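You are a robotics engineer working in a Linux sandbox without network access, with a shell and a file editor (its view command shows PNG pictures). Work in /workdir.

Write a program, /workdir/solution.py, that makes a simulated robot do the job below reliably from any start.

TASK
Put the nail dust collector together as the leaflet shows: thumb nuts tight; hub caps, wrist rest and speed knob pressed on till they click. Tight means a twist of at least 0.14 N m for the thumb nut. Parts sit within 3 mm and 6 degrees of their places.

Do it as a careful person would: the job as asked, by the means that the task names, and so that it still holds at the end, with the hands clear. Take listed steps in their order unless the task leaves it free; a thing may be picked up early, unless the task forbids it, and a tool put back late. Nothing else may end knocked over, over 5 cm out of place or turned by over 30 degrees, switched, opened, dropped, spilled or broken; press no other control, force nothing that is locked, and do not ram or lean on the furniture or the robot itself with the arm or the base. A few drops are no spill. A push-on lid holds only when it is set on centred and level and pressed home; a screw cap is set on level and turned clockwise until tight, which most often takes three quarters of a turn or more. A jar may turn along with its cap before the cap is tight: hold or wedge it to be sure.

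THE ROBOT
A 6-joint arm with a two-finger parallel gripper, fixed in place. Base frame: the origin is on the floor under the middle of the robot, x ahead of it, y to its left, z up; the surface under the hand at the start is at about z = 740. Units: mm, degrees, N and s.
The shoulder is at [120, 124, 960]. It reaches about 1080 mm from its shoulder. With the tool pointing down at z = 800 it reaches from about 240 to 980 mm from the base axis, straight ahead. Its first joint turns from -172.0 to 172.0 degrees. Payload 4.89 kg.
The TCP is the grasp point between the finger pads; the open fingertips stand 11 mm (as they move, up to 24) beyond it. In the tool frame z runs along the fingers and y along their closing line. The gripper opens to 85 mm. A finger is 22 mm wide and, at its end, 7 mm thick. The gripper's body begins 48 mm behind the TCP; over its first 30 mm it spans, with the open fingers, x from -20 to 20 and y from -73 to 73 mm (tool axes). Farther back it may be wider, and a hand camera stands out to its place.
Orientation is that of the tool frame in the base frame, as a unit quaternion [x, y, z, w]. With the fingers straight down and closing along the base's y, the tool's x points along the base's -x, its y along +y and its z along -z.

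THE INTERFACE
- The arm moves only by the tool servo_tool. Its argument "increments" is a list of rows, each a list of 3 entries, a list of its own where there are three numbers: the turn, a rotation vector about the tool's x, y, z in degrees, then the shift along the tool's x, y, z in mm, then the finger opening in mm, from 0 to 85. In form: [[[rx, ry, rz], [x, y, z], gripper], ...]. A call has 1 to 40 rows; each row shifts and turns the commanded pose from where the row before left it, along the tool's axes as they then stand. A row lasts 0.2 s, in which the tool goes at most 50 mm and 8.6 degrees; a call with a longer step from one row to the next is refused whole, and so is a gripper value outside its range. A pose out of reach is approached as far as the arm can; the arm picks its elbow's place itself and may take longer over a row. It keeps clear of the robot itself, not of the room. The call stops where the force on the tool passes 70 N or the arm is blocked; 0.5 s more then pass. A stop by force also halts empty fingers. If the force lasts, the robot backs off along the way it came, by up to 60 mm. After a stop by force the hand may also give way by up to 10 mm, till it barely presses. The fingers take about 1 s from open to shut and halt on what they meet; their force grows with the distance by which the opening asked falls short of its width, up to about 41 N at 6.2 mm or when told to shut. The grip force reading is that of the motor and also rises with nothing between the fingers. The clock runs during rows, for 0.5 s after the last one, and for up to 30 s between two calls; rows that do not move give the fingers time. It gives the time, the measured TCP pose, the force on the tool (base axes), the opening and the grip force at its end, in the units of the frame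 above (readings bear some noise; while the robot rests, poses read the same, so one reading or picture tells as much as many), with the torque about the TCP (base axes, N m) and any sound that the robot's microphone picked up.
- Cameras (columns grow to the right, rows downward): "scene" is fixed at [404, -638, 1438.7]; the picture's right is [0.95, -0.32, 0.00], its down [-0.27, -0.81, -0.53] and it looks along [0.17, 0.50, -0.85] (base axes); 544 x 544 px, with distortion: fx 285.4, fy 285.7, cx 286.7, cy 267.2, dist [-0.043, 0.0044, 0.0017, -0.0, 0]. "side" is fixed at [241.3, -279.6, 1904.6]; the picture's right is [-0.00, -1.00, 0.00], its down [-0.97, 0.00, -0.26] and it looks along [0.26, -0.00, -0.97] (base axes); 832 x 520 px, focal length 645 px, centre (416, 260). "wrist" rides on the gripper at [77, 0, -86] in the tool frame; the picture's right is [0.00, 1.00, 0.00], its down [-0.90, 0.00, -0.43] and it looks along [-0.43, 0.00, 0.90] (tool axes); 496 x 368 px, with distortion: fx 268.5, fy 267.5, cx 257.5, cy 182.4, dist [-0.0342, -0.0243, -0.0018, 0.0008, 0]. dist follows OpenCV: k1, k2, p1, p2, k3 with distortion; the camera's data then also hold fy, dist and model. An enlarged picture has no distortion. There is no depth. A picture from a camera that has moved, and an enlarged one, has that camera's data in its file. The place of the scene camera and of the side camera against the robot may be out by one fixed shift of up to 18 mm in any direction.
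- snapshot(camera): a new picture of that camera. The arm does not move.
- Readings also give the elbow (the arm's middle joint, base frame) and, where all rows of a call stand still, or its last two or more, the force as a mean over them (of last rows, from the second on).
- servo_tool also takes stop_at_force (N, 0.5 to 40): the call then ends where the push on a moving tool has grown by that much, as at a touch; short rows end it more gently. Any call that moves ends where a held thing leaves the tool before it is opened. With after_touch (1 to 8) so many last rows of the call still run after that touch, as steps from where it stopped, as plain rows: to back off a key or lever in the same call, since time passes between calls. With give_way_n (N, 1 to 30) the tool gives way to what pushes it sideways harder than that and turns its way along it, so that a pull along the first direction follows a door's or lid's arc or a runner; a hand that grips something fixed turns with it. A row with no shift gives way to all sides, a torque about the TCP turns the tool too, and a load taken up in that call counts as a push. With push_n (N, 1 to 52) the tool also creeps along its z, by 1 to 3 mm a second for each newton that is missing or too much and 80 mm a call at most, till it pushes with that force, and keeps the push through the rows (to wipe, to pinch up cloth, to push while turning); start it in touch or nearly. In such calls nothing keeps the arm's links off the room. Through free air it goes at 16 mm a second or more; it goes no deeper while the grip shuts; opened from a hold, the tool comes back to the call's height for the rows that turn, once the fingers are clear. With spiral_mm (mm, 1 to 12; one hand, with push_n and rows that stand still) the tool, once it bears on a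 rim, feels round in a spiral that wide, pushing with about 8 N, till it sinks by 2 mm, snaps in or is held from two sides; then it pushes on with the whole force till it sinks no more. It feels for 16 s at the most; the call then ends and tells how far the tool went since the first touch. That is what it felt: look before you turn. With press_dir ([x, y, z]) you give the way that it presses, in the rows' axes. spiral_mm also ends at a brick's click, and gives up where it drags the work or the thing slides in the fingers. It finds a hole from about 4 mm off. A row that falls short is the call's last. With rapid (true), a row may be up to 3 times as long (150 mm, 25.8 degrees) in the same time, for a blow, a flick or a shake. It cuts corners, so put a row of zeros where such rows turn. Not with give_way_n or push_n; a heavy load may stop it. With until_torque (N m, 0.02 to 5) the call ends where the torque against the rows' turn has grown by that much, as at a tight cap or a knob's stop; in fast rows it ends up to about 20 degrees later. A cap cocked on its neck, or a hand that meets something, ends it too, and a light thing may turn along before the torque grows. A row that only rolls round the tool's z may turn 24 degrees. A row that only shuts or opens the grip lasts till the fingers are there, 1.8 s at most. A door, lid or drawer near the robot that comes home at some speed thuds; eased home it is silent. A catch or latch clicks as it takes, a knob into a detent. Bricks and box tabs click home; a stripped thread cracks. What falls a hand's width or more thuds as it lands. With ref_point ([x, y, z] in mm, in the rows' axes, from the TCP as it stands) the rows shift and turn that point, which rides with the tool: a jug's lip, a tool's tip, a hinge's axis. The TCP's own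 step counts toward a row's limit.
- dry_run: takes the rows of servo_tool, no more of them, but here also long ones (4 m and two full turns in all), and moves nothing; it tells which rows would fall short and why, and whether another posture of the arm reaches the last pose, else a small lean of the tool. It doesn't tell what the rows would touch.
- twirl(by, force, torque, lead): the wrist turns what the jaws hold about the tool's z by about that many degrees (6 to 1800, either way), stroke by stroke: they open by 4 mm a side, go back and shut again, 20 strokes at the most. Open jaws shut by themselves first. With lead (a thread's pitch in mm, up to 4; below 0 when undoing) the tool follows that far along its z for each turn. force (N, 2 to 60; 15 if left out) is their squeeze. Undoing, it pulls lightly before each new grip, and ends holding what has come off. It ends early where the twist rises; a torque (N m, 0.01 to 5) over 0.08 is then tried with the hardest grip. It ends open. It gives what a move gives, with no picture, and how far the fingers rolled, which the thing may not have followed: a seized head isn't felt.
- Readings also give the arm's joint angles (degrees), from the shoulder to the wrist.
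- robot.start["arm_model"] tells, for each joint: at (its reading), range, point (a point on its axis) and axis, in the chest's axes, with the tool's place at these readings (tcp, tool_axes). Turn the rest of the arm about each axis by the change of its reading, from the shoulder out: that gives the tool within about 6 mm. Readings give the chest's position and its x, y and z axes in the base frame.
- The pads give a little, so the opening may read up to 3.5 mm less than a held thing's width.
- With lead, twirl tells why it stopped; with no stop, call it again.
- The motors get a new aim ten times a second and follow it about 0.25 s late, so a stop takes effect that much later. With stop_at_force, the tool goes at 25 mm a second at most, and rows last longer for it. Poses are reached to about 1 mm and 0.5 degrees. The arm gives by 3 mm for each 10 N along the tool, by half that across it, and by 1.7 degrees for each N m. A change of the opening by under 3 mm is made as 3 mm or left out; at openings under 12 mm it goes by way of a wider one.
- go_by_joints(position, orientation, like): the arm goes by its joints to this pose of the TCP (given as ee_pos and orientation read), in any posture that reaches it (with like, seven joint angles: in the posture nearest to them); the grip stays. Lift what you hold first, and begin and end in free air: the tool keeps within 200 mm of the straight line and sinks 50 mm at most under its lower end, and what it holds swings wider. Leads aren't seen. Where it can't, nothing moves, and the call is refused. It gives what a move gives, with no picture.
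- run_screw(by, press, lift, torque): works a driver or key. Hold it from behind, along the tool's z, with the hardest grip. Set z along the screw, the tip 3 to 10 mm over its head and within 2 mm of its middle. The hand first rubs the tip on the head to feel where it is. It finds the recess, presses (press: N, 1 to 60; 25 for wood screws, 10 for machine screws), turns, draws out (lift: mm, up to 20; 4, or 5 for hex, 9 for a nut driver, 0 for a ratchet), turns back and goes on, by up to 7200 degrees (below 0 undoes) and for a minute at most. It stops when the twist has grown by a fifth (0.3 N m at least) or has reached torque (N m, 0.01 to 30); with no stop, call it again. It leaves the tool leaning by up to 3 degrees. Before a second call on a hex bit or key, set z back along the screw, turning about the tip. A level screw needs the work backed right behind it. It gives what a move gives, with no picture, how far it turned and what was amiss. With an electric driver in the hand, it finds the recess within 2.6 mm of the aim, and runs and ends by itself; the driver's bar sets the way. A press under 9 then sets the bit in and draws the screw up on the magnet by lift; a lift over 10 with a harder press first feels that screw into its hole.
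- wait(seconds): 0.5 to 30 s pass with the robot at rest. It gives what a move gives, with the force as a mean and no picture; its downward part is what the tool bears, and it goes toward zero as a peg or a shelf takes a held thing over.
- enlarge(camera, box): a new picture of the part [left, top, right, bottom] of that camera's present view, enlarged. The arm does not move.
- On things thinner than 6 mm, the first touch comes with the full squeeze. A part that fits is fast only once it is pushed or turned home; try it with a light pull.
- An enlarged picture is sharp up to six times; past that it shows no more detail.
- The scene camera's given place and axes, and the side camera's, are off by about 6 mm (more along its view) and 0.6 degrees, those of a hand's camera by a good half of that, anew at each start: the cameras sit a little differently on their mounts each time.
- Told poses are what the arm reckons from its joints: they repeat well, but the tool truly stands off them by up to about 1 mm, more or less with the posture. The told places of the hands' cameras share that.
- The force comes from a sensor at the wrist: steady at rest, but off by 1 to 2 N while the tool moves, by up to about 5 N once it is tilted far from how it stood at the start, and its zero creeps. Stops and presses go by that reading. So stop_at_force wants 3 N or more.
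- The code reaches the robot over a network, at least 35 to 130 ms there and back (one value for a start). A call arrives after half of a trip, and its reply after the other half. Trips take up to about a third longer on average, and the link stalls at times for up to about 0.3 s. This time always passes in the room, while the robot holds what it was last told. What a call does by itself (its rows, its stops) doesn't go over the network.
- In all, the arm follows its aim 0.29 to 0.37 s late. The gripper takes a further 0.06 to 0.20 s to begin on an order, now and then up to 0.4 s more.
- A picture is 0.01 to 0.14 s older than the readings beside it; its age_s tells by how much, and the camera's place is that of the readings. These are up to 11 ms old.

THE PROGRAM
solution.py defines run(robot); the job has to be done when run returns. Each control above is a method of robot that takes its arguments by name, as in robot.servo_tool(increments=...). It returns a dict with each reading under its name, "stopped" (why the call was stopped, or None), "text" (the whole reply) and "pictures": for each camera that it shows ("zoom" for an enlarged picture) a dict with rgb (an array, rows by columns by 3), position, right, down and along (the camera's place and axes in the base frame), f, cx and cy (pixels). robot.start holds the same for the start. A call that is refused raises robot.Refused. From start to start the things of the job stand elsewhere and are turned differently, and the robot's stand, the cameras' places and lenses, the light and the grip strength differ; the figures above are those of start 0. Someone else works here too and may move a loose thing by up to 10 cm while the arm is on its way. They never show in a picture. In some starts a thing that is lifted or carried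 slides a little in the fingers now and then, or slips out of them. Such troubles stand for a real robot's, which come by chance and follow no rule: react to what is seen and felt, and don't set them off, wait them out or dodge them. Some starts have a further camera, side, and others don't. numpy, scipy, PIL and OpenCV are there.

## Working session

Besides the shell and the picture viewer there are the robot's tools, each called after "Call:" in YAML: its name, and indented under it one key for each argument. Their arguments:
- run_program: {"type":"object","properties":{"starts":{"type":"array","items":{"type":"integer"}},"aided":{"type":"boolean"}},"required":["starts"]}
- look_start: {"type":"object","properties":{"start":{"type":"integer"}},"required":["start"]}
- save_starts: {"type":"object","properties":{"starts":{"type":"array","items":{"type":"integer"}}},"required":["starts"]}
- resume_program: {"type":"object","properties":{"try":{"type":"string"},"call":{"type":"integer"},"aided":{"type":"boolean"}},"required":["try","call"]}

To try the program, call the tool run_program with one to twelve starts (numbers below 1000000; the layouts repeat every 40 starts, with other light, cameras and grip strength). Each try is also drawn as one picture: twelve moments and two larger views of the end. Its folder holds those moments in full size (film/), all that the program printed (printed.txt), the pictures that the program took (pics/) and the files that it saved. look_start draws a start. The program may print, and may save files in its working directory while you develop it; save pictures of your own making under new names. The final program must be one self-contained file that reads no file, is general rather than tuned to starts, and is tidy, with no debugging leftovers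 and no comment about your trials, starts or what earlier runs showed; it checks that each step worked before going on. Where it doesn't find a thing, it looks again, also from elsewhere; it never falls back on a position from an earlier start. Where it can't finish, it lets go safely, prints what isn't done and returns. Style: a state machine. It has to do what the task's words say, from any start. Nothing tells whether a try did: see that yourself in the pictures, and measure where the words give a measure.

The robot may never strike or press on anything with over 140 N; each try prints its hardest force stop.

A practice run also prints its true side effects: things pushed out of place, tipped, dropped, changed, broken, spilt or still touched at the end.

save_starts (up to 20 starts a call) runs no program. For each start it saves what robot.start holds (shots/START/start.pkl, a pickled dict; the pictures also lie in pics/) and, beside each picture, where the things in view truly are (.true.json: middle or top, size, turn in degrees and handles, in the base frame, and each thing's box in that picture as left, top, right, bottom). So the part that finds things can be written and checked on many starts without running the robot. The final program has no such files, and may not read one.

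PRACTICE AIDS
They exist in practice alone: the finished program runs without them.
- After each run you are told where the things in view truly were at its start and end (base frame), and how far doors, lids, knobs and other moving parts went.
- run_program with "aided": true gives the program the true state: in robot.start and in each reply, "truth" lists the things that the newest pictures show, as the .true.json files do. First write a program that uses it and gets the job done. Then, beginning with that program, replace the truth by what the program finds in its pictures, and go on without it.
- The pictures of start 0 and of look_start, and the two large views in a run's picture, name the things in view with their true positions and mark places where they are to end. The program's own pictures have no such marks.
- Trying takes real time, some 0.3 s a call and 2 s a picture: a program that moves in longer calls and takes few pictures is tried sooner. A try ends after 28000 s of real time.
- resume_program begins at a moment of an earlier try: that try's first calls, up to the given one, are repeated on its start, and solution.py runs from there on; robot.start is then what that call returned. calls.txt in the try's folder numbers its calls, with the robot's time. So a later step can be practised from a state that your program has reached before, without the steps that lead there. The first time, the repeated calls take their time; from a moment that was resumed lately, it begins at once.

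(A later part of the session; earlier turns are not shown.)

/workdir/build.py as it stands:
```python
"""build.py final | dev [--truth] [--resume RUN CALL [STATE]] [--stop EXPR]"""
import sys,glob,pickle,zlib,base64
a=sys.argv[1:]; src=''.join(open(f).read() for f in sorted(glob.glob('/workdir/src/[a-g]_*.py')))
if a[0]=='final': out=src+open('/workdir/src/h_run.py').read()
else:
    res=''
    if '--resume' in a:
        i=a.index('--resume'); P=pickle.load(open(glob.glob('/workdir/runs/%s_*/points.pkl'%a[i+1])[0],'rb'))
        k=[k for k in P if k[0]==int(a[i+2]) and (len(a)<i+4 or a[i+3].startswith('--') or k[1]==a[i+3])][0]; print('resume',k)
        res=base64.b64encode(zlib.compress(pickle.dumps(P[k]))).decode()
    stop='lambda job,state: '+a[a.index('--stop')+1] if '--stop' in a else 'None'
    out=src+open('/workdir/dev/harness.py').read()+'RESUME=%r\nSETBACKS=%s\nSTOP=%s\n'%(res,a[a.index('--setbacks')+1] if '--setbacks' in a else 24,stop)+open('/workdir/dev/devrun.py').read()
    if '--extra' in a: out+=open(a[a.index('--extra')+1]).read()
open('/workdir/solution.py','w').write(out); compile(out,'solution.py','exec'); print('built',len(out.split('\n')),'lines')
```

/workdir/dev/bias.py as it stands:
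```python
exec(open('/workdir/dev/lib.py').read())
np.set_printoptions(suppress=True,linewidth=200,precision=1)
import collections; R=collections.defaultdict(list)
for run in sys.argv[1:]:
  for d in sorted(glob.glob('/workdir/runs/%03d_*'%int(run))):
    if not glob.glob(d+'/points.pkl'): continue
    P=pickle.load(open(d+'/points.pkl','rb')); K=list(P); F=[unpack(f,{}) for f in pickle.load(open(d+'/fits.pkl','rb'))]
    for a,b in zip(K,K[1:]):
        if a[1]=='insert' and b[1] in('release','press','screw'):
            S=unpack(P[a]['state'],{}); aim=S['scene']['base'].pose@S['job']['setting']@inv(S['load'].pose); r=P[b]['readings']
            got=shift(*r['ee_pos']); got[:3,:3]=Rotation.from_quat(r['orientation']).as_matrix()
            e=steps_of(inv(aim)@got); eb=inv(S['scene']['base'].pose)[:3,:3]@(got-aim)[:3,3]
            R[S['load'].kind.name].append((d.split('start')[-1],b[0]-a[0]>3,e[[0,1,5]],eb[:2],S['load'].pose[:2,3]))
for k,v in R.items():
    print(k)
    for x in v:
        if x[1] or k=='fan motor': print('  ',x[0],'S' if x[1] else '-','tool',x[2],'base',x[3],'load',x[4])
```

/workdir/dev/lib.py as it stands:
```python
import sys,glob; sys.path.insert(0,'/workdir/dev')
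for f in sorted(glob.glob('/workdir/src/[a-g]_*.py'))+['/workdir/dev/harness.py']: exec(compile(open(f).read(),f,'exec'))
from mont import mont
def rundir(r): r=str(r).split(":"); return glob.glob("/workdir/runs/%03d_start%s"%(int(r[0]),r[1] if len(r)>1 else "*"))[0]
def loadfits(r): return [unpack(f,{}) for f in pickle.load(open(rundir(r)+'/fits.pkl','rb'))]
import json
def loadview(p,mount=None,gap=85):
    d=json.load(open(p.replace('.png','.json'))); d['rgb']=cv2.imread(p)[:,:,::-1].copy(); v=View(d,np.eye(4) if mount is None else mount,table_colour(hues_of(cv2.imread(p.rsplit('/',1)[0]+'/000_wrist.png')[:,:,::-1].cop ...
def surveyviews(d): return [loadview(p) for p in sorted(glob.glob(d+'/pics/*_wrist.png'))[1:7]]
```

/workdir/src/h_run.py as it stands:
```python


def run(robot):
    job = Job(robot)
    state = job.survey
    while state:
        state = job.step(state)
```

Call:
run_program:
  starts: [41,42,43,44,45,46,47,48,49,50,51,53]
  aided: true

```text
start 41: the program ran to its end; ended at 1412 s after 380 calls; force stops 0; side effects: none; picture: runs/017_start41/film.png
truly, at the start (base frame, mm): dust collector base middle [647.0, -305.0, 794.0], turned -75.0 degrees; fan motor middle [402.0, -445.0, 766.0], turned -75.0 degrees; fan rotor middle [443.0, -575.0, 749.0], turned -55.0 degrees; fan motor middle [553.0, -505.0, 766.0], turned -36.0 degrees; fan rotor middle [504.0, -733.0, 749.0], turned -148.0 degrees; fan duct middle [701.0, -50.0, 781.0], turned 91.0 degrees; pleated filter middle [554.0, -5.0, 751.0], turned -85.0 degrees; grille middle [685.0, -619.0, 748.0], turned -87.0 degrees; hub cap middle [443.0, -238.0, 746.0], turned 103.0 degrees; hub cap middle [502.0, -360.0, 746.0], turned -63.0 degrees; thumb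 nut middle [785.0, -132.0, 746.0], turned -150.0 degrees; thumb nut middle [502.0, -310.0, 746.0], turned -25.0 degrees; thumb nut middle [595.0, -585.0, 746.0], turned -23.0 degrees; thumb nut middle [797.0, -568.0, 746.0], turned -101.0 degrees; wrist rest middle [415.0, -111.0, 767.0], turned 52.0 degrees; speed knob middle [434.0, -294.0, 748.0], turned 138.0 degrees
truly, at the end (base frame, mm): dust collector base middle [647.0, -304.0, 794.0], turned -75.0 degrees; fan motor middle [685.0, -341.0, 778.0], turned -75.0 degrees; fan rotor middle [685.0, -341.0, 787.0], turned -21.0 degrees; fan motor middle [662.0, -252.0, 778.0], turned 15.0 degrees; fan rotor middle [662.0, -252.0, 787.0], turned -108.0 degrees; fan duct middle [674.0, -297.0, 793.0], turned 105.0 degrees; pleated filter middle [674.0, -297.0, 823.0], turned -75.0 degrees; grille middle [674.0, -298.0, 843.0], turned -75.0 degrees; hub cap middle [685.0, -341.0, 803.0], turned 120.0 degrees; hub cap middle [662.0, -252.0, 803.0], turned -48.0 degrees; thumb nut middle [615.0, -200.0, 844.0], turned 159.0 degrees; thumb nut middle [732.0, -394.0, 844.0], turned -72.0 degrees; thumb nut middle [677.0, -184.0, 844.0], turned -28.0 degrees; thumb nut middle [670.0, -411.0, 844.0], turned 164.0 degrees; wrist rest middle [582.0, -296.0, 801.0], turned 105.0 degrees; speed knob middle [611.0, -405.0, 782.0], turned 142.0 degrees
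END #380 report left 0 setbacks 0

start 42: the program ran to its end; ended at 1344 s after 375 calls; force stops 0; side effects: none; picture: runs/017_start42/film.png
truly, at the start (base frame, mm): dust collector base middle [655.0, -314.0, 794.0], turned -104.0 degrees; fan motor middle [441.0, -121.0, 766.0], turned -180.0 degrees; fan rotor middle [631.0, -554.0, 749.0], turned -18.0 degrees; fan motor middle [490.0, -332.0, 766.0], turned 111.0 degrees; fan rotor middle [495.0, -661.0, 749.0], turned -141.0 degrees; fan duct middle [727.0, -18.0, 781.0], turned -86.0 degrees; pleated filter middle [602.0, -45.0, 751.0], turned -90.0 degrees; grille middle [812.0, -607.0, 748.0], turned -104.0 degrees; hub cap middle [816.0, -368.0, 746.0], turned -56.0 degrees; hub cap middle [822.0, -327.0, 746.0], turned 149.0 degrees; thumb nut middle [817.0, -203.0, 746.0], turned -66.0 degrees; thumb nut middle [505.0, -189.0, 746.0], turned 0.0 degrees; thumb nut middle [819.0, -16.0, 746.0], turned -143.0 degrees; thumb nut middle [819.0, -445.0, 746.0], turned -24.0 degrees; wrist rest middle [507.0, -78.0, 767.0], turned -95.0 degrees; speed knob middle [454.0, -392.0, 748.0], turned 177.0 degrees
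truly, at the end (base frame, mm): dust collector base middle [656.0, -314.0, 794.0], turned -105.0 degrees; fan motor middle [671.0, -366.0, 778.0], turned 166.0 degrees; fan rotor middle [693.0, -277.0, 787.0], turned 2.0 degrees; fan motor middle [694.0, -277.0, 778.0], turned 166.0 degrees; fan rotor middle [671.0, -365.0, 787.0], turned -123.0 degrees; fan duct middle [682.0, -321.0, 793.0], turned -105.0 degrees; pleated filter middle [682.0, -321.0, 823.0], turned -105.0 degrees; grille middle [682.0, -321.0, 843.0], turned 75.0 degrees; hub cap middle [694.0, -277.0, 803.0], turned -55.0 degrees; hub cap middle [671.0, -366.0, 803.0], turned 136.0 degrees; thumb nut middle [740.0, -223.0, 844.0], turned -95.0 degrees; thumb nut middle [686.0, -434.0, 844.0], turned -53.0 degrees; thumb nut middle [678.0, -207.0, 844.0], turned 173.0 degrees; thumb nut middle [624.0, -418.0, 844.0], turned -71.0 degrees; wrist rest middle [603.0, -274.0, 801.0], turned -105.0 degrees; speed knob middle [575.0, -384.0, 782.0], turned -146.0 degrees
END #375 report left 0 setbacks 0

start 43: the program ran to its end; ended at 1451 s after 425 calls; force stops 0; side effects: none; picture: runs/017_start43/film.png
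truly, at the start (base frame, mm): dust collector base middle [588.0, -385.0, 794.0], turned -94.0 degrees; fan motor middle [444.0, -298.0, 766.0], turned -143.0 degrees; fan rotor middle [537.0, -610.0, 749.0], turned -87.0 degrees; fan motor middle [448.0, -610.0, 766.0], turned 112.0 degrees; fan rotor middle [463.0, -750.0, 749.0], turned 56.0 degrees; fan duct middle [680.0, -110.0, 781.0], turned -91.0 degrees; pleated filter middle [544.0, -138.0, 751.0], turned -89.0 degrees; grille middle [679.0, -795.0, 748.0], turned -147.0 degrees; hub cap middle [456.0, -413.0, 746.0], turned 88.0 degrees; hub cap middle [737.0, -467.0, 746.0], turned -44.0 degrees; thumb nut middle [674.0, -560.0, 746.0], turned -28.0 degrees; thumb nut middle [786.0, -281.0, 746.0], turned 165.0 degrees; thumb nut middle [735.0, -358.0, 746.0], turned -50.0 degrees; thumb nut middle [731.0, -510.0, 746.0], turned -80.0 degrees; wrist rest middle [431.0, -89.0, 767.0], turned -68.0 degrees; speed knob middle [395.0, -399.0, 748.0], turned -10.0 degrees
truly, at the end (base frame, mm): dust collector base middle [588.0, -385.0, 794.0], turned -94.0 degrees; fan motor middle [611.0, -433.0, 778.0], turned -94.0 degrees; fan rotor middle [611.0, -433.0, 787.0], turned -59.0 degrees; fan motor middle [618.0, -341.0, 778.0], turned 176.0 degrees; fan rotor middle [618.0, -341.0, 787.0], turned 79.0 degrees; fan duct middle [614.0, -387.0, 793.0], turned -94.0 degrees; pleated filter middle [614.0, -387.0, 823.0], turned -94.0 degrees; grille middle [616.0, -387.0, 843.0], turned -94.0 degrees; hub cap middle [611.0, -433.0, 803.0], turned 96.0 degrees; hub cap middle [618.0, -341.0, 803.0], turned -47.0 degrees; thumb nut middle [654.0, -280.0, 844.0], turned -165.0 degrees; thumb nut middle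 [590.0, -276.0, 844.0], turned 26.0 degrees; thumb nut middle [639.0, -498.0, 844.0], turned 4.0 degrees; thumb nut middle [575.0, -493.0, 844.0], turned -9.0 degrees; wrist rest middle [529.0, -356.0, 801.0], turned -94.0 degrees; speed knob middle [520.0, -468.0, 782.0], turned 33.0 degrees
END #425 report left 0 setbacks 2

start 44: the program ran to its end; ended at 1444 s after 395 calls; force stops 0; side effects: none; picture: runs/017_start44/film.png
truly, at the start (base frame, mm): dust collector base middle [604.0, -260.0, 794.0], turned -90.0 degrees; fan motor middle [377.0, -363.0, 766.0], turned 169.0 degrees; fan rotor middle [611.0, -499.0, 749.0], turned -60.0 degrees; fan motor middle [443.0, -324.0, 766.0], turned 17.0 degrees; fan rotor middle [504.0, -620.0, 749.0], turned -89.0 degrees; fan duct middle [736.0, 54.0, 781.0], turned 94.0 degrees; pleated filter middle [581.0, 49.0, 751.0], turned -64.0 degrees; grille middle [792.0, -628.0, 748.0], turned 83.0 degrees; hub cap middle [789.0, -401.0, 746.0], turned 117.0 degrees; hub cap middle [517.0, -464.0, 746.0], turned 4.0 degrees; thumb nut middle [746.0, -262.0, 746.0], turned -65.0 degrees; thumb nut middle [639.0, -88.0, 746.0], turned 71.0 degrees; thumb nut middle [767.0, -445.0, 746.0], turned 58.0 degrees; thumb nut middle [758.0, -350.0, 746.0], turned -13.0 degrees; wrist rest middle [402.0, -42.0, 767.0], turned -77.0 degrees; speed knob middle [452.0, -266.0, 748.0], turned 165.0 degrees
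truly, at the end (base frame, mm): dust collector base middle [605.0, -260.0, 794.0], turned -90.0 degrees; fan motor middle [632.0, -306.0, 778.0], turned 180.0 degrees; fan rotor middle [631.0, -214.0, 787.0], turned -35.0 degrees; fan motor middle [632.0, -214.0, 778.0], turned 90.0 degrees; fan rotor middle [631.0, -305.0, 787.0], turned -72.0 degrees; fan duct middle [632.0, -260.0, 793.0], turned 90.0 degrees; pleated filter middle [631.0, -260.0, 823.0], turned -90.0 degrees; grille middle [632.0, -259.0, 843.0], turned 90.0 degrees; hub cap middle [632.0, -214.0, 803.0], turned 115.0 degrees; hub cap middle [632.0, -306.0, 803.0], turned 15.0 degrees; thumb nut middle [600.0, -151.0, 844.0], turned -98.0 degrees; thumb nut middle [663.0, -369.0, 844.0], turned -2.0 degrees; thumb nut middle [599.0, -369.0, 844.0], turned 26.0 degrees; thumb nut middle [664.0, -151.0, 844.0], turned -35.0 degrees; wrist rest middle [543.0, -235.0, 801.0], turned -90.0 degrees; speed knob middle [543.0, -347.0, 782.0], turned 150.0 degrees
END #395 report left 0 setbacks 1

start 45: the program ran to its end; ended at 1398 s after 398 calls; force stops 0; side effects: none; picture: runs/017_start45/film.png
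truly, at the start (base frame, mm): dust collector base middle [663.0, -378.0, 794.0], turned -83.0 degrees; fan motor middle [519.0, -276.0, 766.0], turned 163.0 degrees; fan rotor middle [598.0, -650.0, 749.0], turned 179.0 degrees; fan motor middle [489.0, -481.0, 766.0], turned -91.0 degrees; fan rotor middle [486.0, -618.0, 749.0], turned -170.0 degrees; fan duct middle [732.0, -72.0, 781.0], turned -95.0 degrees; pleated filter middle [595.0, -117.0, 751.0], turned -80.0 degrees; grille middle [744.0, -688.0, 748.0], turned 95.0 degrees; hub cap middle [448.0, -535.0, 746.0], turned -150.0 degrees; hub cap middle [446.0, -369.0, 746.0], turned -15.0 degrees; thumb nut middle [499.0, -344.0, 746.0], turned 176.0 degrees; thumb nut middle [855.0, -244.0, 746.0], turned 167.0 degrees; thumb nut middle [560.0, -579.0, 746.0], turned -57.0 degrees; thumb nut middle [816.0, -446.0, 746.0], turned -173.0 degrees; wrist rest middle [480.0, -109.0, 767.0], turned -98.0 degrees; speed knob middle [499.0, -775.0, 748.0], turned 68.0 degrees
truly, at the end (base frame, mm): dust collector base middle [663.0, -378.0, 794.0], turned -84.0 degrees; fan motor middle [695.0, -421.0, 778.0], turned -174.0 degrees; fan rotor middle [685.0, -330.0, 787.0], turned -153.0 degrees; fan motor middle [685.0, -329.0, 778.0], turned -84.0 degrees; fan rotor middle [695.0, -421.0, 787.0], turned -148.0 degrees; fan duct middle [690.0, -375.0, 793.0], turned -84.0 degrees; pleated filter middle [690.0, -375.0, 823.0], turned -84.0 degrees; grille middle [691.0, -376.0, 843.0], turned -84.0 degrees; hub cap middle [685.0, -329.0, 803.0], turned -128.0 degrees; hub cap middle [695.0, -421.0, 803.0], turned 6.0 degrees; thumb nut middle [734.0, -480.0, 844.0], turned 124.0 degrees; thumb nut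 middle [710.0, -263.0, 844.0], turned 109.0 degrees; thumb nut middle [646.0, -270.0, 844.0], turned -65.0 degrees; thumb nut middle [670.0, -487.0, 844.0], turned 147.0 degrees; wrist rest middle [600.0, -360.0, 801.0], turned -83.0 degrees; speed knob middle [612.0, -472.0, 782.0], turned 87.0 degrees
END #398 report left 0 setbacks 1

start 46: the program ran to its end; ended at 1459 s after 430 calls; force stops 0; side effects: none; picture: runs/017_start46/film.png
truly, at the start (base frame, mm): dust collector base middle [696.0, -386.0, 794.0], turned -93.0 degrees; fan motor middle [498.0, -495.0, 766.0], turned 138.0 degrees; fan rotor middle [662.0, -565.0, 749.0], turned -90.0 degrees; fan motor middle [557.0, -350.0, 766.0], turned -60.0 degrees; fan rotor middle [593.0, -750.0, 749.0], turned 139.0 degrees; fan duct middle [833.0, -40.0, 781.0], turned -107.0 degrees; pleated filter middle [673.0, -95.0, 751.0], turned 75.0 degrees; grille middle [791.0, -698.0, 748.0], turned -92.0 degrees; hub cap middle [539.0, -261.0, 746.0], turned -94.0 degrees; hub cap middle [836.0, -454.0, 746.0], turned 129.0 degrees; thumb nut middle [828.0, -358.0, 746.0], turned -42.0 degrees; thumb nut middle [501.0, -386.0, 746.0], turned 114.0 degrees; thumb nut middle [840.0, -181.0, 746.0], turned 140.0 degrees; thumb nut middle [524.0, -590.0, 746.0], turned -112.0 degrees; wrist rest middle [536.0, -75.0, 767.0], turned 94.0 degrees; speed knob middle [579.0, -579.0, 748.0], turned 70.0 degrees
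truly, at the end (base frame, mm): dust collector base middle [696.0, -386.0, 794.0], turned -92.0 degrees; fan motor middle [725.0, -341.0, 778.0], turned 178.0 degrees; fan rotor middle [722.0, -433.0, 787.0], turned -73.0 degrees; fan motor middle [722.0, -433.0, 778.0], turned -2.0 degrees; fan rotor middle [725.0, -342.0, 787.0], turned 168.0 degrees; fan duct middle [724.0, -387.0, 793.0], turned -92.0 degrees; pleated filter middle [723.0, -387.0, 823.0], turned 88.0 degrees; grille middle [724.0, -386.0, 843.0], turned -92.0 degrees; hub cap middle [722.0, -433.0, 803.0], turned -93.0 degrees; hub cap middle [725.0, -341.0, 803.0], turned 129.0 degrees; thumb nut middle [688.0, -495.0, 844.0], turned -95.0 degrees; thumb nut middle [752.0, -497.0, 844.0], turned 68.0 degrees; thumb nut middle [759.0, -279.0, 844.0], turned 110.0 degrees; thumb nut middle [695.0, -277.0, 844.0], turned -121.0 degrees; wrist rest middle [636.0, -359.0, 801.0], turned 88.0 degrees; speed knob middle [632.0, -472.0, 782.0], turned 41.0 degrees
END #430 report left 0 setbacks 2

start 47: the program ran to its end; ended at 1344 s after 362 calls; force stops 0; side effects: none; picture: runs/017_start47/film.png
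truly, at the start (base frame, mm): dust collector base middle [598.0, -243.0, 794.0], turned -90.0 degrees; fan motor middle [687.0, -44.0, 766.0], turned -45.0 degrees; fan rotor middle [578.0, -464.0, 749.0], turned -87.0 degrees; fan motor middle [435.0, -242.0, 766.0], turned 123.0 degrees; fan rotor middle [438.0, -593.0, 749.0], turned 7.0 degrees; fan duct middle [814.0, 102.0, 781.0], turned -111.0 degrees; pleated filter middle [558.0, 14.0, 751.0], turned -73.0 degrees; grille middle [698.0, -579.0, 748.0], turned -87.0 degrees; hub cap middle [437.0, -450.0, 746.0], turned 134.0 degrees; hub cap middle [786.0, -476.0, 746.0], turned -47.0 degrees; thumb nut middle [803.0, -57.0, 746.0], turned 31.0 degrees; thumb nut middle [784.0, -259.0, 746.0], turned -50.0 degrees; thumb nut middle [775.0, -379.0, 746.0], turned -5.0 degrees; thumb nut middle [462.0, -311.0, 746.0], turned -94.0 degrees; wrist rest middle [419.0, -80.0, 767.0], turned 106.0 degrees; speed knob middle [543.0, -547.0, 748.0], turned -11.0 degrees
truly, at the end (base frame, mm): dust collector base middle [597.0, -243.0, 794.0], turned -90.0 degrees; fan motor middle [624.0, -197.0, 778.0], turned -90.0 degrees; fan rotor middle [624.0, -289.0, 787.0], turned -72.0 degrees; fan motor middle [624.0, -289.0, 778.0], turned 180.0 degrees; fan rotor middle [624.0, -197.0, 787.0], turned 46.0 degrees; fan duct middle [625.0, -243.0, 793.0], turned -90.0 degrees; pleated filter middle [625.0, -243.0, 823.0], turned -90.0 degrees; grille middle [625.0, -244.0, 843.0], turned -90.0 degrees; hub cap middle [624.0, -289.0, 803.0], turned 165.0 degrees; hub cap middle [624.0, -197.0, 803.0], turned -30.0 degrees; thumb nut middle [592.0, -134.0, 844.0], turned -4.0 degrees; thumb nut middle [656.0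, -134.0, 844.0], turned -90.0 degrees; thumb nut middle [592.0, -352.0, 844.0], turned -65.0 degrees; thumb nut middle [656.0, -352.0, 844.0], turned -136.0 degrees; wrist rest middle [536.0, -218.0, 801.0], turned 90.0 degrees; speed knob middle [536.0, -331.0, 782.0], turned 52.0 degrees
END #362 report left 0 setbacks 0

start 48: the program ran to its end; ended at 1386 s after 419 calls; force stops 0; side effects: none; picture: runs/017_start48/film.png
truly, at the start (base frame, mm): dust collector base middle [604.0, -410.0, 794.0], turned -90.0 degrees; fan motor middle [409.0, -218.0, 766.0], turned -39.0 degrees; fan rotor middle [545.0, -622.0, 749.0], turned 38.0 degrees; fan motor middle [409.0, -492.0, 766.0], turned 21.0 degrees; fan rotor middle [433.0, -770.0, 749.0], turned 99.0 degrees; fan duct middle [693.0, -145.0, 781.0], turned -88.0 degrees; pleated filter middle [562.0, -169.0, 751.0], turned -85.0 degrees; grille middle [696.0, -801.0, 748.0], turned 80.0 degrees; hub cap middle [442.0, -650.0, 746.0], turned -91.0 degrees; hub cap middle [451.0, -592.0, 746.0], turned 70.0 degrees; thumb nut middle [731.0, -345.0, 746.0], turned 159.0 degrees; thumb nut middle [780.0, -187.0, 746.0], turned 111.0 degrees; thumb nut middle [764.0, -412.0, 746.0], turned 52.0 degrees; thumb nut middle [652.0, -575.0, 746.0], turned 158.0 degrees; wrist rest middle [418.0, -52.0, 767.0], turned 72.0 degrees; speed knob middle [579.0, -841.0, 748.0], turned 170.0 degrees
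truly, at the end (base frame, mm): dust collector base middle [604.0, -409.0, 794.0], turned -90.0 degrees; fan motor middle [631.0, -455.0, 778.0], turned 0.0 degrees; fan rotor middle [631.0, -364.0, 787.0], turned 52.0 degrees; fan motor middle [631.0, -364.0, 778.0], turned 0.0 degrees; fan rotor middle [631.0, -455.0, 787.0], turned 119.0 degrees; fan duct middle [631.0, -409.0, 793.0], turned -90.0 degrees; pleated filter middle [631.0, -409.0, 823.0], turned -90.0 degrees; grille middle [632.0, -410.0, 843.0], turned -90.0 degrees; hub cap middle [631.0, -364.0, 803.0], turned -60.0 degrees; hub cap middle [631.0, -455.0, 803.0], turned 85.0 degrees; thumb nut middle [598.0, -300.0, 844.0], turned -129.0 degrees; thumb nut middle [663.0, -518.0, 844.0], turned 154.0 degrees; thumb nut middle [662.0, -300.0, 844.0], turned 136.0 degrees; thumb nut middle [599.0, -518.0, 844.0], turned 171.0 degrees; wrist rest middle [543.0, -385.0, 801.0], turned 91.0 degrees; speed knob middle [543.0, -498.0, 782.0], turned -123.0 degrees
END #419 report left 0 setbacks 1

start 49: the program ran to its end; ended at 1405 s after 395 calls; force stops 0; side effects: none; picture: runs/017_start49/film.png
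truly, at the start (base frame, mm): dust collector base middle [682.0, -284.0, 794.0], turned -88.0 degrees; fan motor middle [562.0, -9.0, 766.0], turned 164.0 degrees; fan rotor middle [659.0, -506.0, 749.0], turned -62.0 degrees; fan motor middle [871.0, -301.0, 766.0], turned 14.0 degrees; fan rotor middle [654.0, -682.0, 749.0], turned -26.0 degrees; fan duct middle [851.0, 65.0, 781.0], turned 160.0 degrees; pleated filter middle [664.0, 22.0, 751.0], turned -90.0 degrees; grille middle [872.0, -633.0, 748.0], turned 55.0 degrees; hub cap middle [556.0, -122.0, 746.0], turned 43.0 degrees; hub cap middle [483.0, -290.0, 746.0], turned -155.0 degrees; thumb nut middle [863.0, -437.0, 746.0], turned -151.0 degrees; thumb nut middle [756.0, -111.0, 746.0], turned 81.0 degrees; thumb nut middle [813.0, -115.0, 746.0], turned 82.0 degrees; thumb nut middle [871.0, -236.0, 746.0], turned -143.0 degrees; wrist rest middle [492.0, -91.0, 767.0], turned -88.0 degrees; speed knob middle [526.0, -295.0, 748.0], turned -95.0 degrees
truly, at the end (base frame, mm): dust collector base middle [682.0, -284.0, 794.0], turned -88.0 degrees; fan motor middle [710.0, -329.0, 778.0], turned -178.0 degrees; fan rotor middle [710.0, -329.0, 787.0], turned -50.0 degrees; fan motor middle [708.0, -237.0, 778.0], turned 2.0 degrees; fan rotor middle [708.0, -237.0, 787.0], turned -3.0 degrees; fan duct middle [708.0, -283.0, 793.0], turned 92.0 degrees; pleated filter middle [709.0, -284.0, 823.0], turned -88.0 degrees; grille middle [710.0, -283.0, 843.0], turned -88.0 degrees; hub cap middle [710.0, -329.0, 803.0], turned 28.0 degrees; hub cap middle [708.0, -237.0, 803.0], turned -138.0 degrees; thumb nut middle [680.0, -393.0, 844.0], turned 168.0 degrees; thumb nut middle [744.0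, -391.0, 844.0], turned 14.0 degrees; thumb nut middle [674.0, -175.0, 844.0], turned 29.0 degrees; thumb nut middle [738.0, -173.0, 844.0], turned 174.0 degrees; wrist rest middle [620.0, -261.0, 801.0], turned -88.0 degrees; speed knob middle [624.0, -374.0, 782.0], turned -34.0 degrees
END #395 report left 0 setbacks 1

start 50: the program ran to its end; ended at 1421 s after 402 calls; force stops 0; side effects: none; picture: runs/017_start50/film.png
truly, at the start (base frame, mm): dust collector base middle [673.0, -466.0, 794.0], turned -86.0 degrees; fan motor middle [835.0, -404.0, 766.0], turned -97.0 degrees; fan rotor middle [454.0, -526.0, 749.0], turned 93.0 degrees; fan motor middle [465.0, -367.0, 766.0], turned 127.0 degrees; fan rotor middle [488.0, -635.0, 749.0], turned 84.0 degrees; fan duct middle [791.0, -90.0, 781.0], turned 8.0 degrees; pleated filter middle [609.0, -136.0, 751.0], turned -94.0 degrees; grille middle [691.0, -788.0, 748.0], turned -77.0 degrees; hub cap middle [569.0, -652.0, 746.0], turned 144.0 degrees; hub cap middle [515.0, -808.0, 746.0], turned 76.0 degrees; thumb nut middle [786.0, -196.0, 746.0], turned 147.0 degrees; thumb nut middle [549.0, -339.0, 746.0], turned -99.0 degrees; thumb nut middle [685.0, -270.0, 746.0], turned -59.0 degrees; thumb nut middle [795.0, -750.0, 746.0], turned -82.0 degrees; wrist rest middle [478.0, -214.0, 767.0], turned -78.0 degrees; speed knob middle [452.0, -732.0, 748.0], turned 102.0 degrees
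truly, at the end (base frame, mm): dust collector base middle [672.0, -467.0, 794.0], turned -87.0 degrees; fan motor middle [696.0, -420.0, 778.0], turned -87.0 degrees; fan rotor middle [702.0, -511.0, 787.0], turned 107.0 degrees; fan motor middle [702.0, -511.0, 778.0], turned 94.0 degrees; fan rotor middle [696.0, -420.0, 787.0], turned 108.0 degrees; fan duct middle [699.0, -466.0, 793.0], turned -87.0 degrees; pleated filter middle [699.0, -465.0, 823.0], turned -87.0 degrees; grille middle [700.0, -464.0, 843.0], turned -87.0 degrees; hub cap middle [702.0, -511.0, 803.0], turned 167.0 degrees; hub cap middle [696.0, -420.0, 803.0], turned 92.0 degrees; thumb nut middle [725.0, -355.0, 844.0], turned 104.0 degrees; thumb nut middle [738.0, -572.0, 844.0], turned -153.0 degrees; thumb nut middle [661.0, -358.0, 844.0], turned 165.0 degrees; thumb nut middle [674.0, -576.0, 844.0], turned -93.0 degrees; wrist rest middle [610.0, -446.0, 801.0], turned -87.0 degrees; speed knob middle [617.0, -558.0, 782.0], turned 147.0 degrees
END #402 report left 0 setbacks 0

start 51: the program ran to its end; ended at 1384 s after 396 calls; force stops 0; side effects: none; picture: runs/017_start51/film.png
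truly, at the start (base frame, mm): dust collector base middle [614.0, -301.0, 794.0], turned -94.0 degrees; fan motor middle [465.0, -545.0, 766.0], turned -81.0 degrees; fan rotor middle [559.0, -509.0, 749.0], turned -87.0 degrees; fan motor middle [674.0, -474.0, 766.0], turned -162.0 degrees; fan rotor middle [485.0, -704.0, 749.0], turned 28.0 degrees; fan duct middle [733.0, -23.0, 781.0], turned -66.0 degrees; pleated filter middle [581.0, -19.0, 751.0], turned -91.0 degrees; grille middle [820.0, -675.0, 748.0], turned -161.0 degrees; hub cap middle [668.0, -537.0, 746.0], turned 155.0 degrees; hub cap middle [463.0, -606.0, 746.0], turned 16.0 degrees; thumb nut middle [459.0, -192.0, 746.0], turned -40.0 degrees; thumb nut middle [791.0, -358.0, 746.0], turned 23.0 degrees; thumb nut middle [799.0, -429.0, 746.0], turned 121.0 degrees; thumb nut middle [646.0, -590.0, 746.0], turned 74.0 degrees; wrist rest middle [410.0, -35.0, 767.0], turned -77.0 degrees; speed knob middle [389.0, -307.0, 748.0], turned 18.0 degrees
truly, at the end (base frame, mm): dust collector base middle [615.0, -301.0, 794.0], turned -94.0 degrees; fan motor middle [639.0, -349.0, 778.0], turned -4.0 degrees; fan rotor middle [639.0, -349.0, 787.0], turned -76.0 degrees; fan motor middle [645.0, -257.0, 778.0], turned -94.0 degrees; fan rotor middle [645.0, -258.0, 787.0], turned 63.0 degrees; fan duct middle [641.0, -303.0, 793.0], turned -94.0 degrees; pleated filter middle [642.0, -303.0, 823.0], turned -94.0 degrees; grille middle [642.0, -304.0, 843.0], turned -94.0 degrees; hub cap middle [645.0, -257.0, 803.0], turned 167.0 degrees; hub cap middle [639.0, -349.0, 803.0], turned 40.0 degrees; thumb nut middle [666.0, -414.0, 844.0], turned -111.0 degrees; thumb nut middle [618.0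, -192.0, 844.0], turned -19.0 degrees; thumb nut middle [602.0, -409.0, 844.0], turned 76.0 degrees; thumb nut middle [682.0, -197.0, 844.0], turned 62.0 degrees; wrist rest middle [556.0, -272.0, 802.0], turned -94.0 degrees; speed knob middle [548.0, -384.0, 782.0], turned -53.0 degrees
END #396 report left 0 setbacks 1

start 53: the program ran to its end; ended at 1416 s after 426 calls; force stops 0; side effects: none; picture: runs/017_start53/film.png
truly, at the start (base frame, mm): dust collector base middle [762.0, -295.0, 794.0], turned -81.0 degrees; fan motor middle [609.0, -136.0, 766.0], turned 121.0 degrees; fan rotor middle [557.0, -605.0, 749.0], turned -92.0 degrees; fan motor middle [726.0, -477.0, 766.0], turned -81.0 degrees; fan rotor middle [684.0, -684.0, 749.0], turned 7.0 degrees; fan duct middle [869.0, 57.0, 781.0], turned -134.0 degrees; pleated filter middle [702.0, -45.0, 751.0], turned -90.0 degrees; grille middle [855.0, -595.0, 748.0], turned -70.0 degrees; hub cap middle [583.0, -375.0, 746.0], turned -5.0 degrees; hub cap middle [734.0, -554.0, 746.0], turned 59.0 degrees; thumb nut middle [863.0, -87.0, 746.0], turned 175.0 degrees; thumb nut middle [593.0, -291.0, 746.0], turned 86.0 degrees; thumb nut middle [933.0, -427.0, 746.0], turned 172.0 degrees; thumb nut middle [946.0, -162.0, 746.0], turned 121.0 degrees; wrist rest middle [567.0, 5.0, 767.0], turned 49.0 degrees; speed knob middle [556.0, -436.0, 748.0], turned -49.0 degrees
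truly, at the end (base frame, mm): dust collector base middle [758.0, -285.0, 794.0], turned -83.0 degrees; fan motor middle [791.0, -328.0, 778.0], turned 96.0 degrees; fan rotor middle [791.0, -327.0, 787.0], turned -67.0 degrees; fan motor middle [780.0, -237.0, 778.0], turned 7.0 degrees; fan rotor middle [780.0, -237.0, 787.0], turned 38.0 degrees; fan duct middle [786.0, -282.0, 793.0], turned -83.0 degrees; pleated filter middle [785.0, -282.0, 823.0], turned -83.0 degrees; grille middle [785.0, -282.0, 843.0], turned 97.0 degrees; hub cap middle [791.0, -328.0, 803.0], turned 1.0 degrees; hub cap middle [780.0, -237.0, 803.0], turned 80.0 degrees; thumb nut middle [804.0, -170.0, 844.0], turned 136.0 degrees; thumb nut middle [829.0, -387.0, 844.0], turned 31.0 degrees; thumb nut middle [741.0, -178.0, 844.0], turned 168.0 degrees; thumb nut middle [766.0, -394.0, 844.0], turned 63.0 degrees; wrist rest middle [695.0, -268.0, 801.0], turned 97.0 degrees; speed knob middle [708.0, -380.0, 782.0], turned 20.0 degrees
END #426 report left 0 setbacks 2
```

```bash
cd /workdir; python build.py final; cp solution.py tmp/final_v1.py; grep -h -B3 -A0 -E '^[a-z_]+: ' runs/017_*/log.txt | cut -c1-230 | grep -v '^--' | head -70; python dev/bias.py 17 | cut -c1-100
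```

```text
built 1538 lines
   #31 servo_tool {'stop_at_force': 6} z=774.5 F=[0.1, -1.1, 1.1] T=[0.17, 0.02, 0.02] gap=50.4 stop= {}
   fit3 fan motor (443.5 -296.7 740.0 yaw 37.6 tilt 0.0) q=0.92 moved [-0.   0.4  0.   0.   0.   0.1] err [-0.5  1.3 -0. ] yaw 0.6 truetilt 0 0.10s
   #34 servo_tool {} z=794.6 F=[0.0, -0.1, 0.7] T=[0.03, 0.01, -0.01] gap=22.4 stop=row 6: the held thing left the tool {'h': 7.9}
pick: the fan motor slipped out of the fingers
   fit20 fan rotor (537.6 -609.0 740.0 yaw 15.5 tilt 0.0) q=0.63 moved [-0.1  0.4 -0.   0.  -0.   0.5] err [0.6 1.  0. ] yaw -0.3 truetilt 0 0.24s
#94 carry fan rotor t=194 real=225  
   #95 servo_tool {} z=923.5 F=[0.1, -0.7, 1.5] T=[0.11, 0.01, 0.0] gap=17.6 stop=row 10: the held thing left the tool {'heard': 'thud', 'h': 109.9}
carry: the fan rotor slipped out of the fingers
   fit17 fan rotor (611.7 -498.4 740.0 yaw -9.2 tilt 0.0) q=0.72 moved [ 1.   0.  -0.   0.  -0.  -0.6] err [0.7 0.6 0. ] yaw -0.7 truetilt 0 0.19s
#66 pick fan rotor t=141 real=192  
   #67 servo_tool {'stop_at_force': 6} z=776.0 F=[0.4, -0.1, 0.3] T=[0.01, 0.06, 0.01] gap=48.4 stop= {}
pick: the fingers didn't close on the fan rotor
   fit80 thumb nut (854.1 -242.9 740.0 yaw 0.0 tilt 0.0) q=0.90 moved [-0.  -0.5 -0.  -0.   0.   0. ] err [-0.9  1.1  0.5] yaw 0.0 truetilt 0 0.04s
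#247 pick thumb nut t=678 real=628  
   #248 servo_tool {'stop_at_force': 6} z=767.0 F=[0.7, -0.6, -0.3] T=[0.1, 0.11, 0.0] gap=38.0 stop= {}
pick: the fingers didn't close on the thumb nut
   fit108 base (689.1 -380.7 739.9 yaw -93.3 tilt 0.0) q=0.81 moved [-2.7 -5.8 -0.  -0.   0.  -1.4] err [-8.9  3.3 -6.1] yaw -1.3 truetilt 3 0.28s
   fit109 speed knob (623.2 -465.5 773.9 yaw -18.3 tilt 0.1) q=0.09 moved [ 0.2 -0.4  0.   0.   0.   0. ] err [ -9.8   3.5 -12.1] yaw 0.0 truetilt 3 0.02s
   fit110 speed knob (626.4 -470.2 778.7 yaw -18.4 tilt 3.7) q=1.00 moved [ 4.7 -3.9  4.8  1.8 -3.3  0. ] err [-7.1 -1.3 -7.3] yaw 0.0 truetilt 3 0.03s
check: the speed knob doesn't sit in its place
   #391 servo_tool {'stop_at_force': 6} z=801.5 F=[0.6, -0.9, -0.7] T=[0.15, 0.11, -0.04] gap=63.1 stop= {}
   fit112 wrist rest (534.5 -75.7 740.0 yaw 94.6 tilt 0.0) q=0.97 moved [-0.3  0.4 -0.  -0.   0.   0.4] err [-0.5  0.3  0. ] yaw 0.6 truetilt 0 0.04s
   #394 servo_tool {} z=821.3 F=[-0.1, -0.8, -1.5] T=[0.13, 0.0, -0.07] gap=35.3 stop=row 5: the held thing left the tool {'h': -14.4}
pick: the wrist rest slipped out of the fingers
#88 choose fan rotor t=178 real=210  
#88 locate fan rotor t=178 real=211  
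   fit19 fan rotor (536.8 -632.2 740.0 yaw -26.0 tilt 0.0) q=0.02 moved [ -5.2 -11.5  -0.    0.    0.  -12.5] err [-42.2  54.8   0. ] yaw -10.6 truetilt 0 0.13s
locate: the fan rotor isn't where it was seen
   fit106 base (683.8 -283.3 740.0 yaw -86.9 tilt 0.0) q=0.72 moved [-0.9  2.1  0.   0.  -0.   1.4] err [ 1.8 -2.3 -8. ] yaw 1.1 truetilt 4 0.23s
   fit107 speed knob (627.6 -375.0 774.0 yaw 48.1 tilt 0.5) q=0.29 moved [-0.4 -0.3 -0.  -0.2  0.5  0. ] err [  3.6  -3.  -14. ] yaw 0.0 truetilt 4 0.02s
   fit108 speed knob (628.4 -373.4 778.6 yaw 48.0 tilt 4.3) q=0.49 moved [ 1.4  0.1  4.6 -2.   3.8  0. ] err [ 4.6 -0.8 -9.4] yaw 0.0 truetilt 4 0.03s
check: the speed knob doesn't sit in its place
   fit25 fan rotor (484.9 -705.2 740.0 yaw -24.0 tilt 0.0) q=0.70 moved [-0.6  0.2 -0.   0.   0.  -1.6] err [-0.1 -1.2  0. ] yaw -0.5 truetilt 0 0.10s
#84 pick fan rotor t=169 real=204  
   #85 servo_tool {'stop_at_force': 6} z=775.7 F=[-0.3, -0.2, 0.1] T=[0.03, -0.02, 0.01] gap=48.0 stop= {}
pick: the fingers didn't close on the fan rotor
   fit2 fan rotor (684.6 -684.9 740.0 yaw 5.9 tilt 0.0) q=0.65 moved [ 1.2 -0.3 -0.  -0.  -0.  -0.8] err [ 0.6 -0.9  0. ] yaw -1.1 truetilt 0 0.11s
#28 pick fan motor t=67 real=125  
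   #29 servo_tool {'stop_at_force': 6} z=777.2 F=[0.8, -0.1, 0.3] T=[0.0, 0.12, 0.0] gap=48.3 stop= {}
pick: the fingers didn't close on the fan rotor
#389 choose wrist rest t=1348 real=1363  
#389 locate wrist rest t=1348 real=1363  
   #390 servo_tool {} z=835.2 F=[-0.4, 0.4, 0.1] T=[-0.04, -0.03, -0.02] gap=0.0 stop=row 3: the held thing left the tool {}
locate: the arm was stopped on its way (stopped in row 3: the held thing left the tool; the commanded pose is now the measured one)
fan motor
   41 - tool [-0.9  0.3  0. ] base [-0.8  0.4] load [-0.1 -0.4]
   41 - tool [-0.5  0.1  0. ] base [-0.5  0.1] load [-0.1 -0.2]
   42 - tool [-0.9  0.3 -0.3] base [ 0.1 -0.9] load [-0.2  1.1]
   42 - tool [-0.9 -0.1  0.2] base [ 0.3 -0.8] load [-0.8  0.7]
   43 - tool [-1.2  0.5  0.1] base [ 0.7 -1.1] load [ 0.3 -0.5]
   43 S tool [ 0.  -0.1  0.9] base [-0.1 -0.1] load [ 0.5 -0.9]
   44 - tool [-1.  -0.  -0.1] base [-0.5 -0.8] load [-0.4 -0.4]
   44 - tool [-0.8  0.3 -0.1] base [ 0.7 -0.6] load [-0.  -0.1]
   45 - tool [-0.5 -0.2 -0. ] base [-0.2 -0.5] load [ 1.  -0.7]
   45 - tool [-0.6 -0.   0.1] base [-0.2 -0.6] load [ 0.1 -0.6]
   46 - tool [-0.8  0.6  0.2] base [ 1.  -0.4] load [ 0.2 -0.8]
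   46 - tool [-0.7  0.1 -0. ] base [ 0.7 -0.3] load [ 0.1 -0.7]
   47 - tool [-0.7  0.1  0.1] base [ 0.4 -0.6] load [-0.4  0.3]
   47 - tool [-0.5  0.1  0.1] base [ 0.1 -0.5] load [1.  0.3]
   48 - tool [-0.6 -0.5  0.1] base [0.8 0. ] load [ 0.2 -0.8]
   48 S tool [ 0.9 -0.1 -0.1] base [-0.9 -0.1] load [ 0.2 -0.7]
   49 - tool [-0.5 -0.4 -0.1] base [-0.1 -0.6] load [0.3 0.7]
   49 - tool [-1.2  0.5 -0.1] base [ 1.  -0.8] load [-0.   0.5]
   50 S tool [-0.8  2.   0.6] base [ 1.3 -1.7] load [-0.5  0.1]
   50 - tool [-0.9 -0.1 -0.2] base [-0.4 -0.8] load [0.  0.3]
   51 - tool [-1.2  0.1 -0. ] base [ 0.9 -0.8] load [-1.1  0.7]
   51 - tool [-0.6  0.4 -0.1] base [0.3 0.6] load [-0.2 -0.7]
   53 - tool [-0.6 -0.1  0.1] base [-0.2 -0.6] load [-0.1  0.3]
   53 - tool [-0.7 -0.   0. ] base [ 0.6 -0.4] load [-1.5 -0.1]
fan rotor
hub cap
   41 S tool [-0.5 -0.6  0.2] base [-0.5  0.6] load [-1.1 -0.5]
   42 S tool [-0.8  0.2  0.3] base [ 0.7 -0.4] load [-0.4  0.4]
   43 S tool [-0.6  0.1 -0. ] base [ 0.5 -0.4] load [-0.5 -0.5]
   44 S tool [-0.7  0.5  0.3] base [ 0.3 -0.8] load [ 0.2 -0.8]
   45 S tool [-0.7  0.2  0.2] base [ 0.2 -0.7] load [ 0.4 -0.9]
   46 S tool [-0.9  0.5  0.1] base [ 0.9 -0.6] load [-0.8 -0.9]
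   48 S tool [-0.7  0.3 -0.2] base [-0.1 -0.7] load [-1.3  0.9]
   48 S tool [-0.5  0.5 -0.3] base [ 0.3 -0.6] load [-0.2  0.5]
   49 S tool [-1.   0.1 -0.3] base [ 0.1 -1. ] load [-0.9  0.5]
   50 S tool [-1.  -0.2  0.1] base [-0.7 -0.7] load [-0.7 -0. ]
   50 S tool [-1.3 -0.1  0.2] base [-0.7 -1. ] load [-0.3  0.1]
   51 S tool [-1.   0.2 -0.2] base [ 1.  -0.3] load [-0.6  0.3]
   53 S tool [-1.4  0.4  0. ] base [ 1.4 -0.3] load [0.1 0.2]
   53 S tool [-1.4  0.4  0.1] base [1.5 0. ] load [-0.1 -0.1]
fan duct
   41 S tool [-0.9 -0.8 -0.2] base [0.8 0.9] load [ 0.4 -0.1]
filter
grille
   50 S tool [2.2 0.7 0.1] base [-2.2  0.7] load [-0.2  0.1]
thumb nut
   41 S tool [-0.4  0.1  0.1] base [-0.1  0.4] load [-0.2 -0.2]
   41 S tool [-0.3 -0.2  0.1] base [ 0.3 -0. ] load [-0.4  0.2]
   41 S tool [-0.1  0.1  0. ] base [ 0.1 -0. ] load [-0.9  0.6]
   43 S tool [ 1.2 -0.4 -0. ] base [-0.3 -1.2] load [-0.1 -0.4]
   45 S tool [-0.3 -0.5 -0.3] base [ 0.3 -0.5] load [-0.1 -0.5]
   49 S tool [-0.6 -0.3  0.1] base [0.4 0.5] load [-0.7 -0.6]
speed knob
   42 S tool [-1.2 -0.1 -0.2] base [0.5 1.1] load [-0.2 -0.6]
   43 S tool [-0.9 -0.5 -0.3] base [0.7 0.7] load [ 0.3 -0.4]
   51 S tool [-1.1  0.7 -0.2] base [ 0.9 -0.9] load [1.1 0.6]
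wrist rest
   41 S tool [-0.5  0.4 -0. ] base [0.5 0.4] load [-0.5  0.8]
   43 S tool [-0.3 -0.1  0.2] base [ 0.3 -0.1] load [-0.1 -1.2]
   45 S tool [-0.5  0.4 -0.1] base [0.5 0.4] load [ 0.5 -0.6]
   46 S tool [-1.1  0.2  0.3] base [1.1 0.2] load [-0.2 -0.6]
   47 S tool [-0.4  0.3  0.2] base [0.4 0.3] load [ 0.6 -0.3]
   48 S tool [-1.  -0.4 -0. ] base [-1.   0.4] load [0.8 0.7]
   49 S tool [-0.8  0.1 -0. ] base [0.8 0.1] load [-0.1 -0. ]
   50 S tool [-0.5  0.2 -0. ] base [0.5 0.2] load [-0.5  0.3]
   53 S tool [-0.4  0.1  0. ] base [0.4 0.1] load [ 0.6 -0.1]
```

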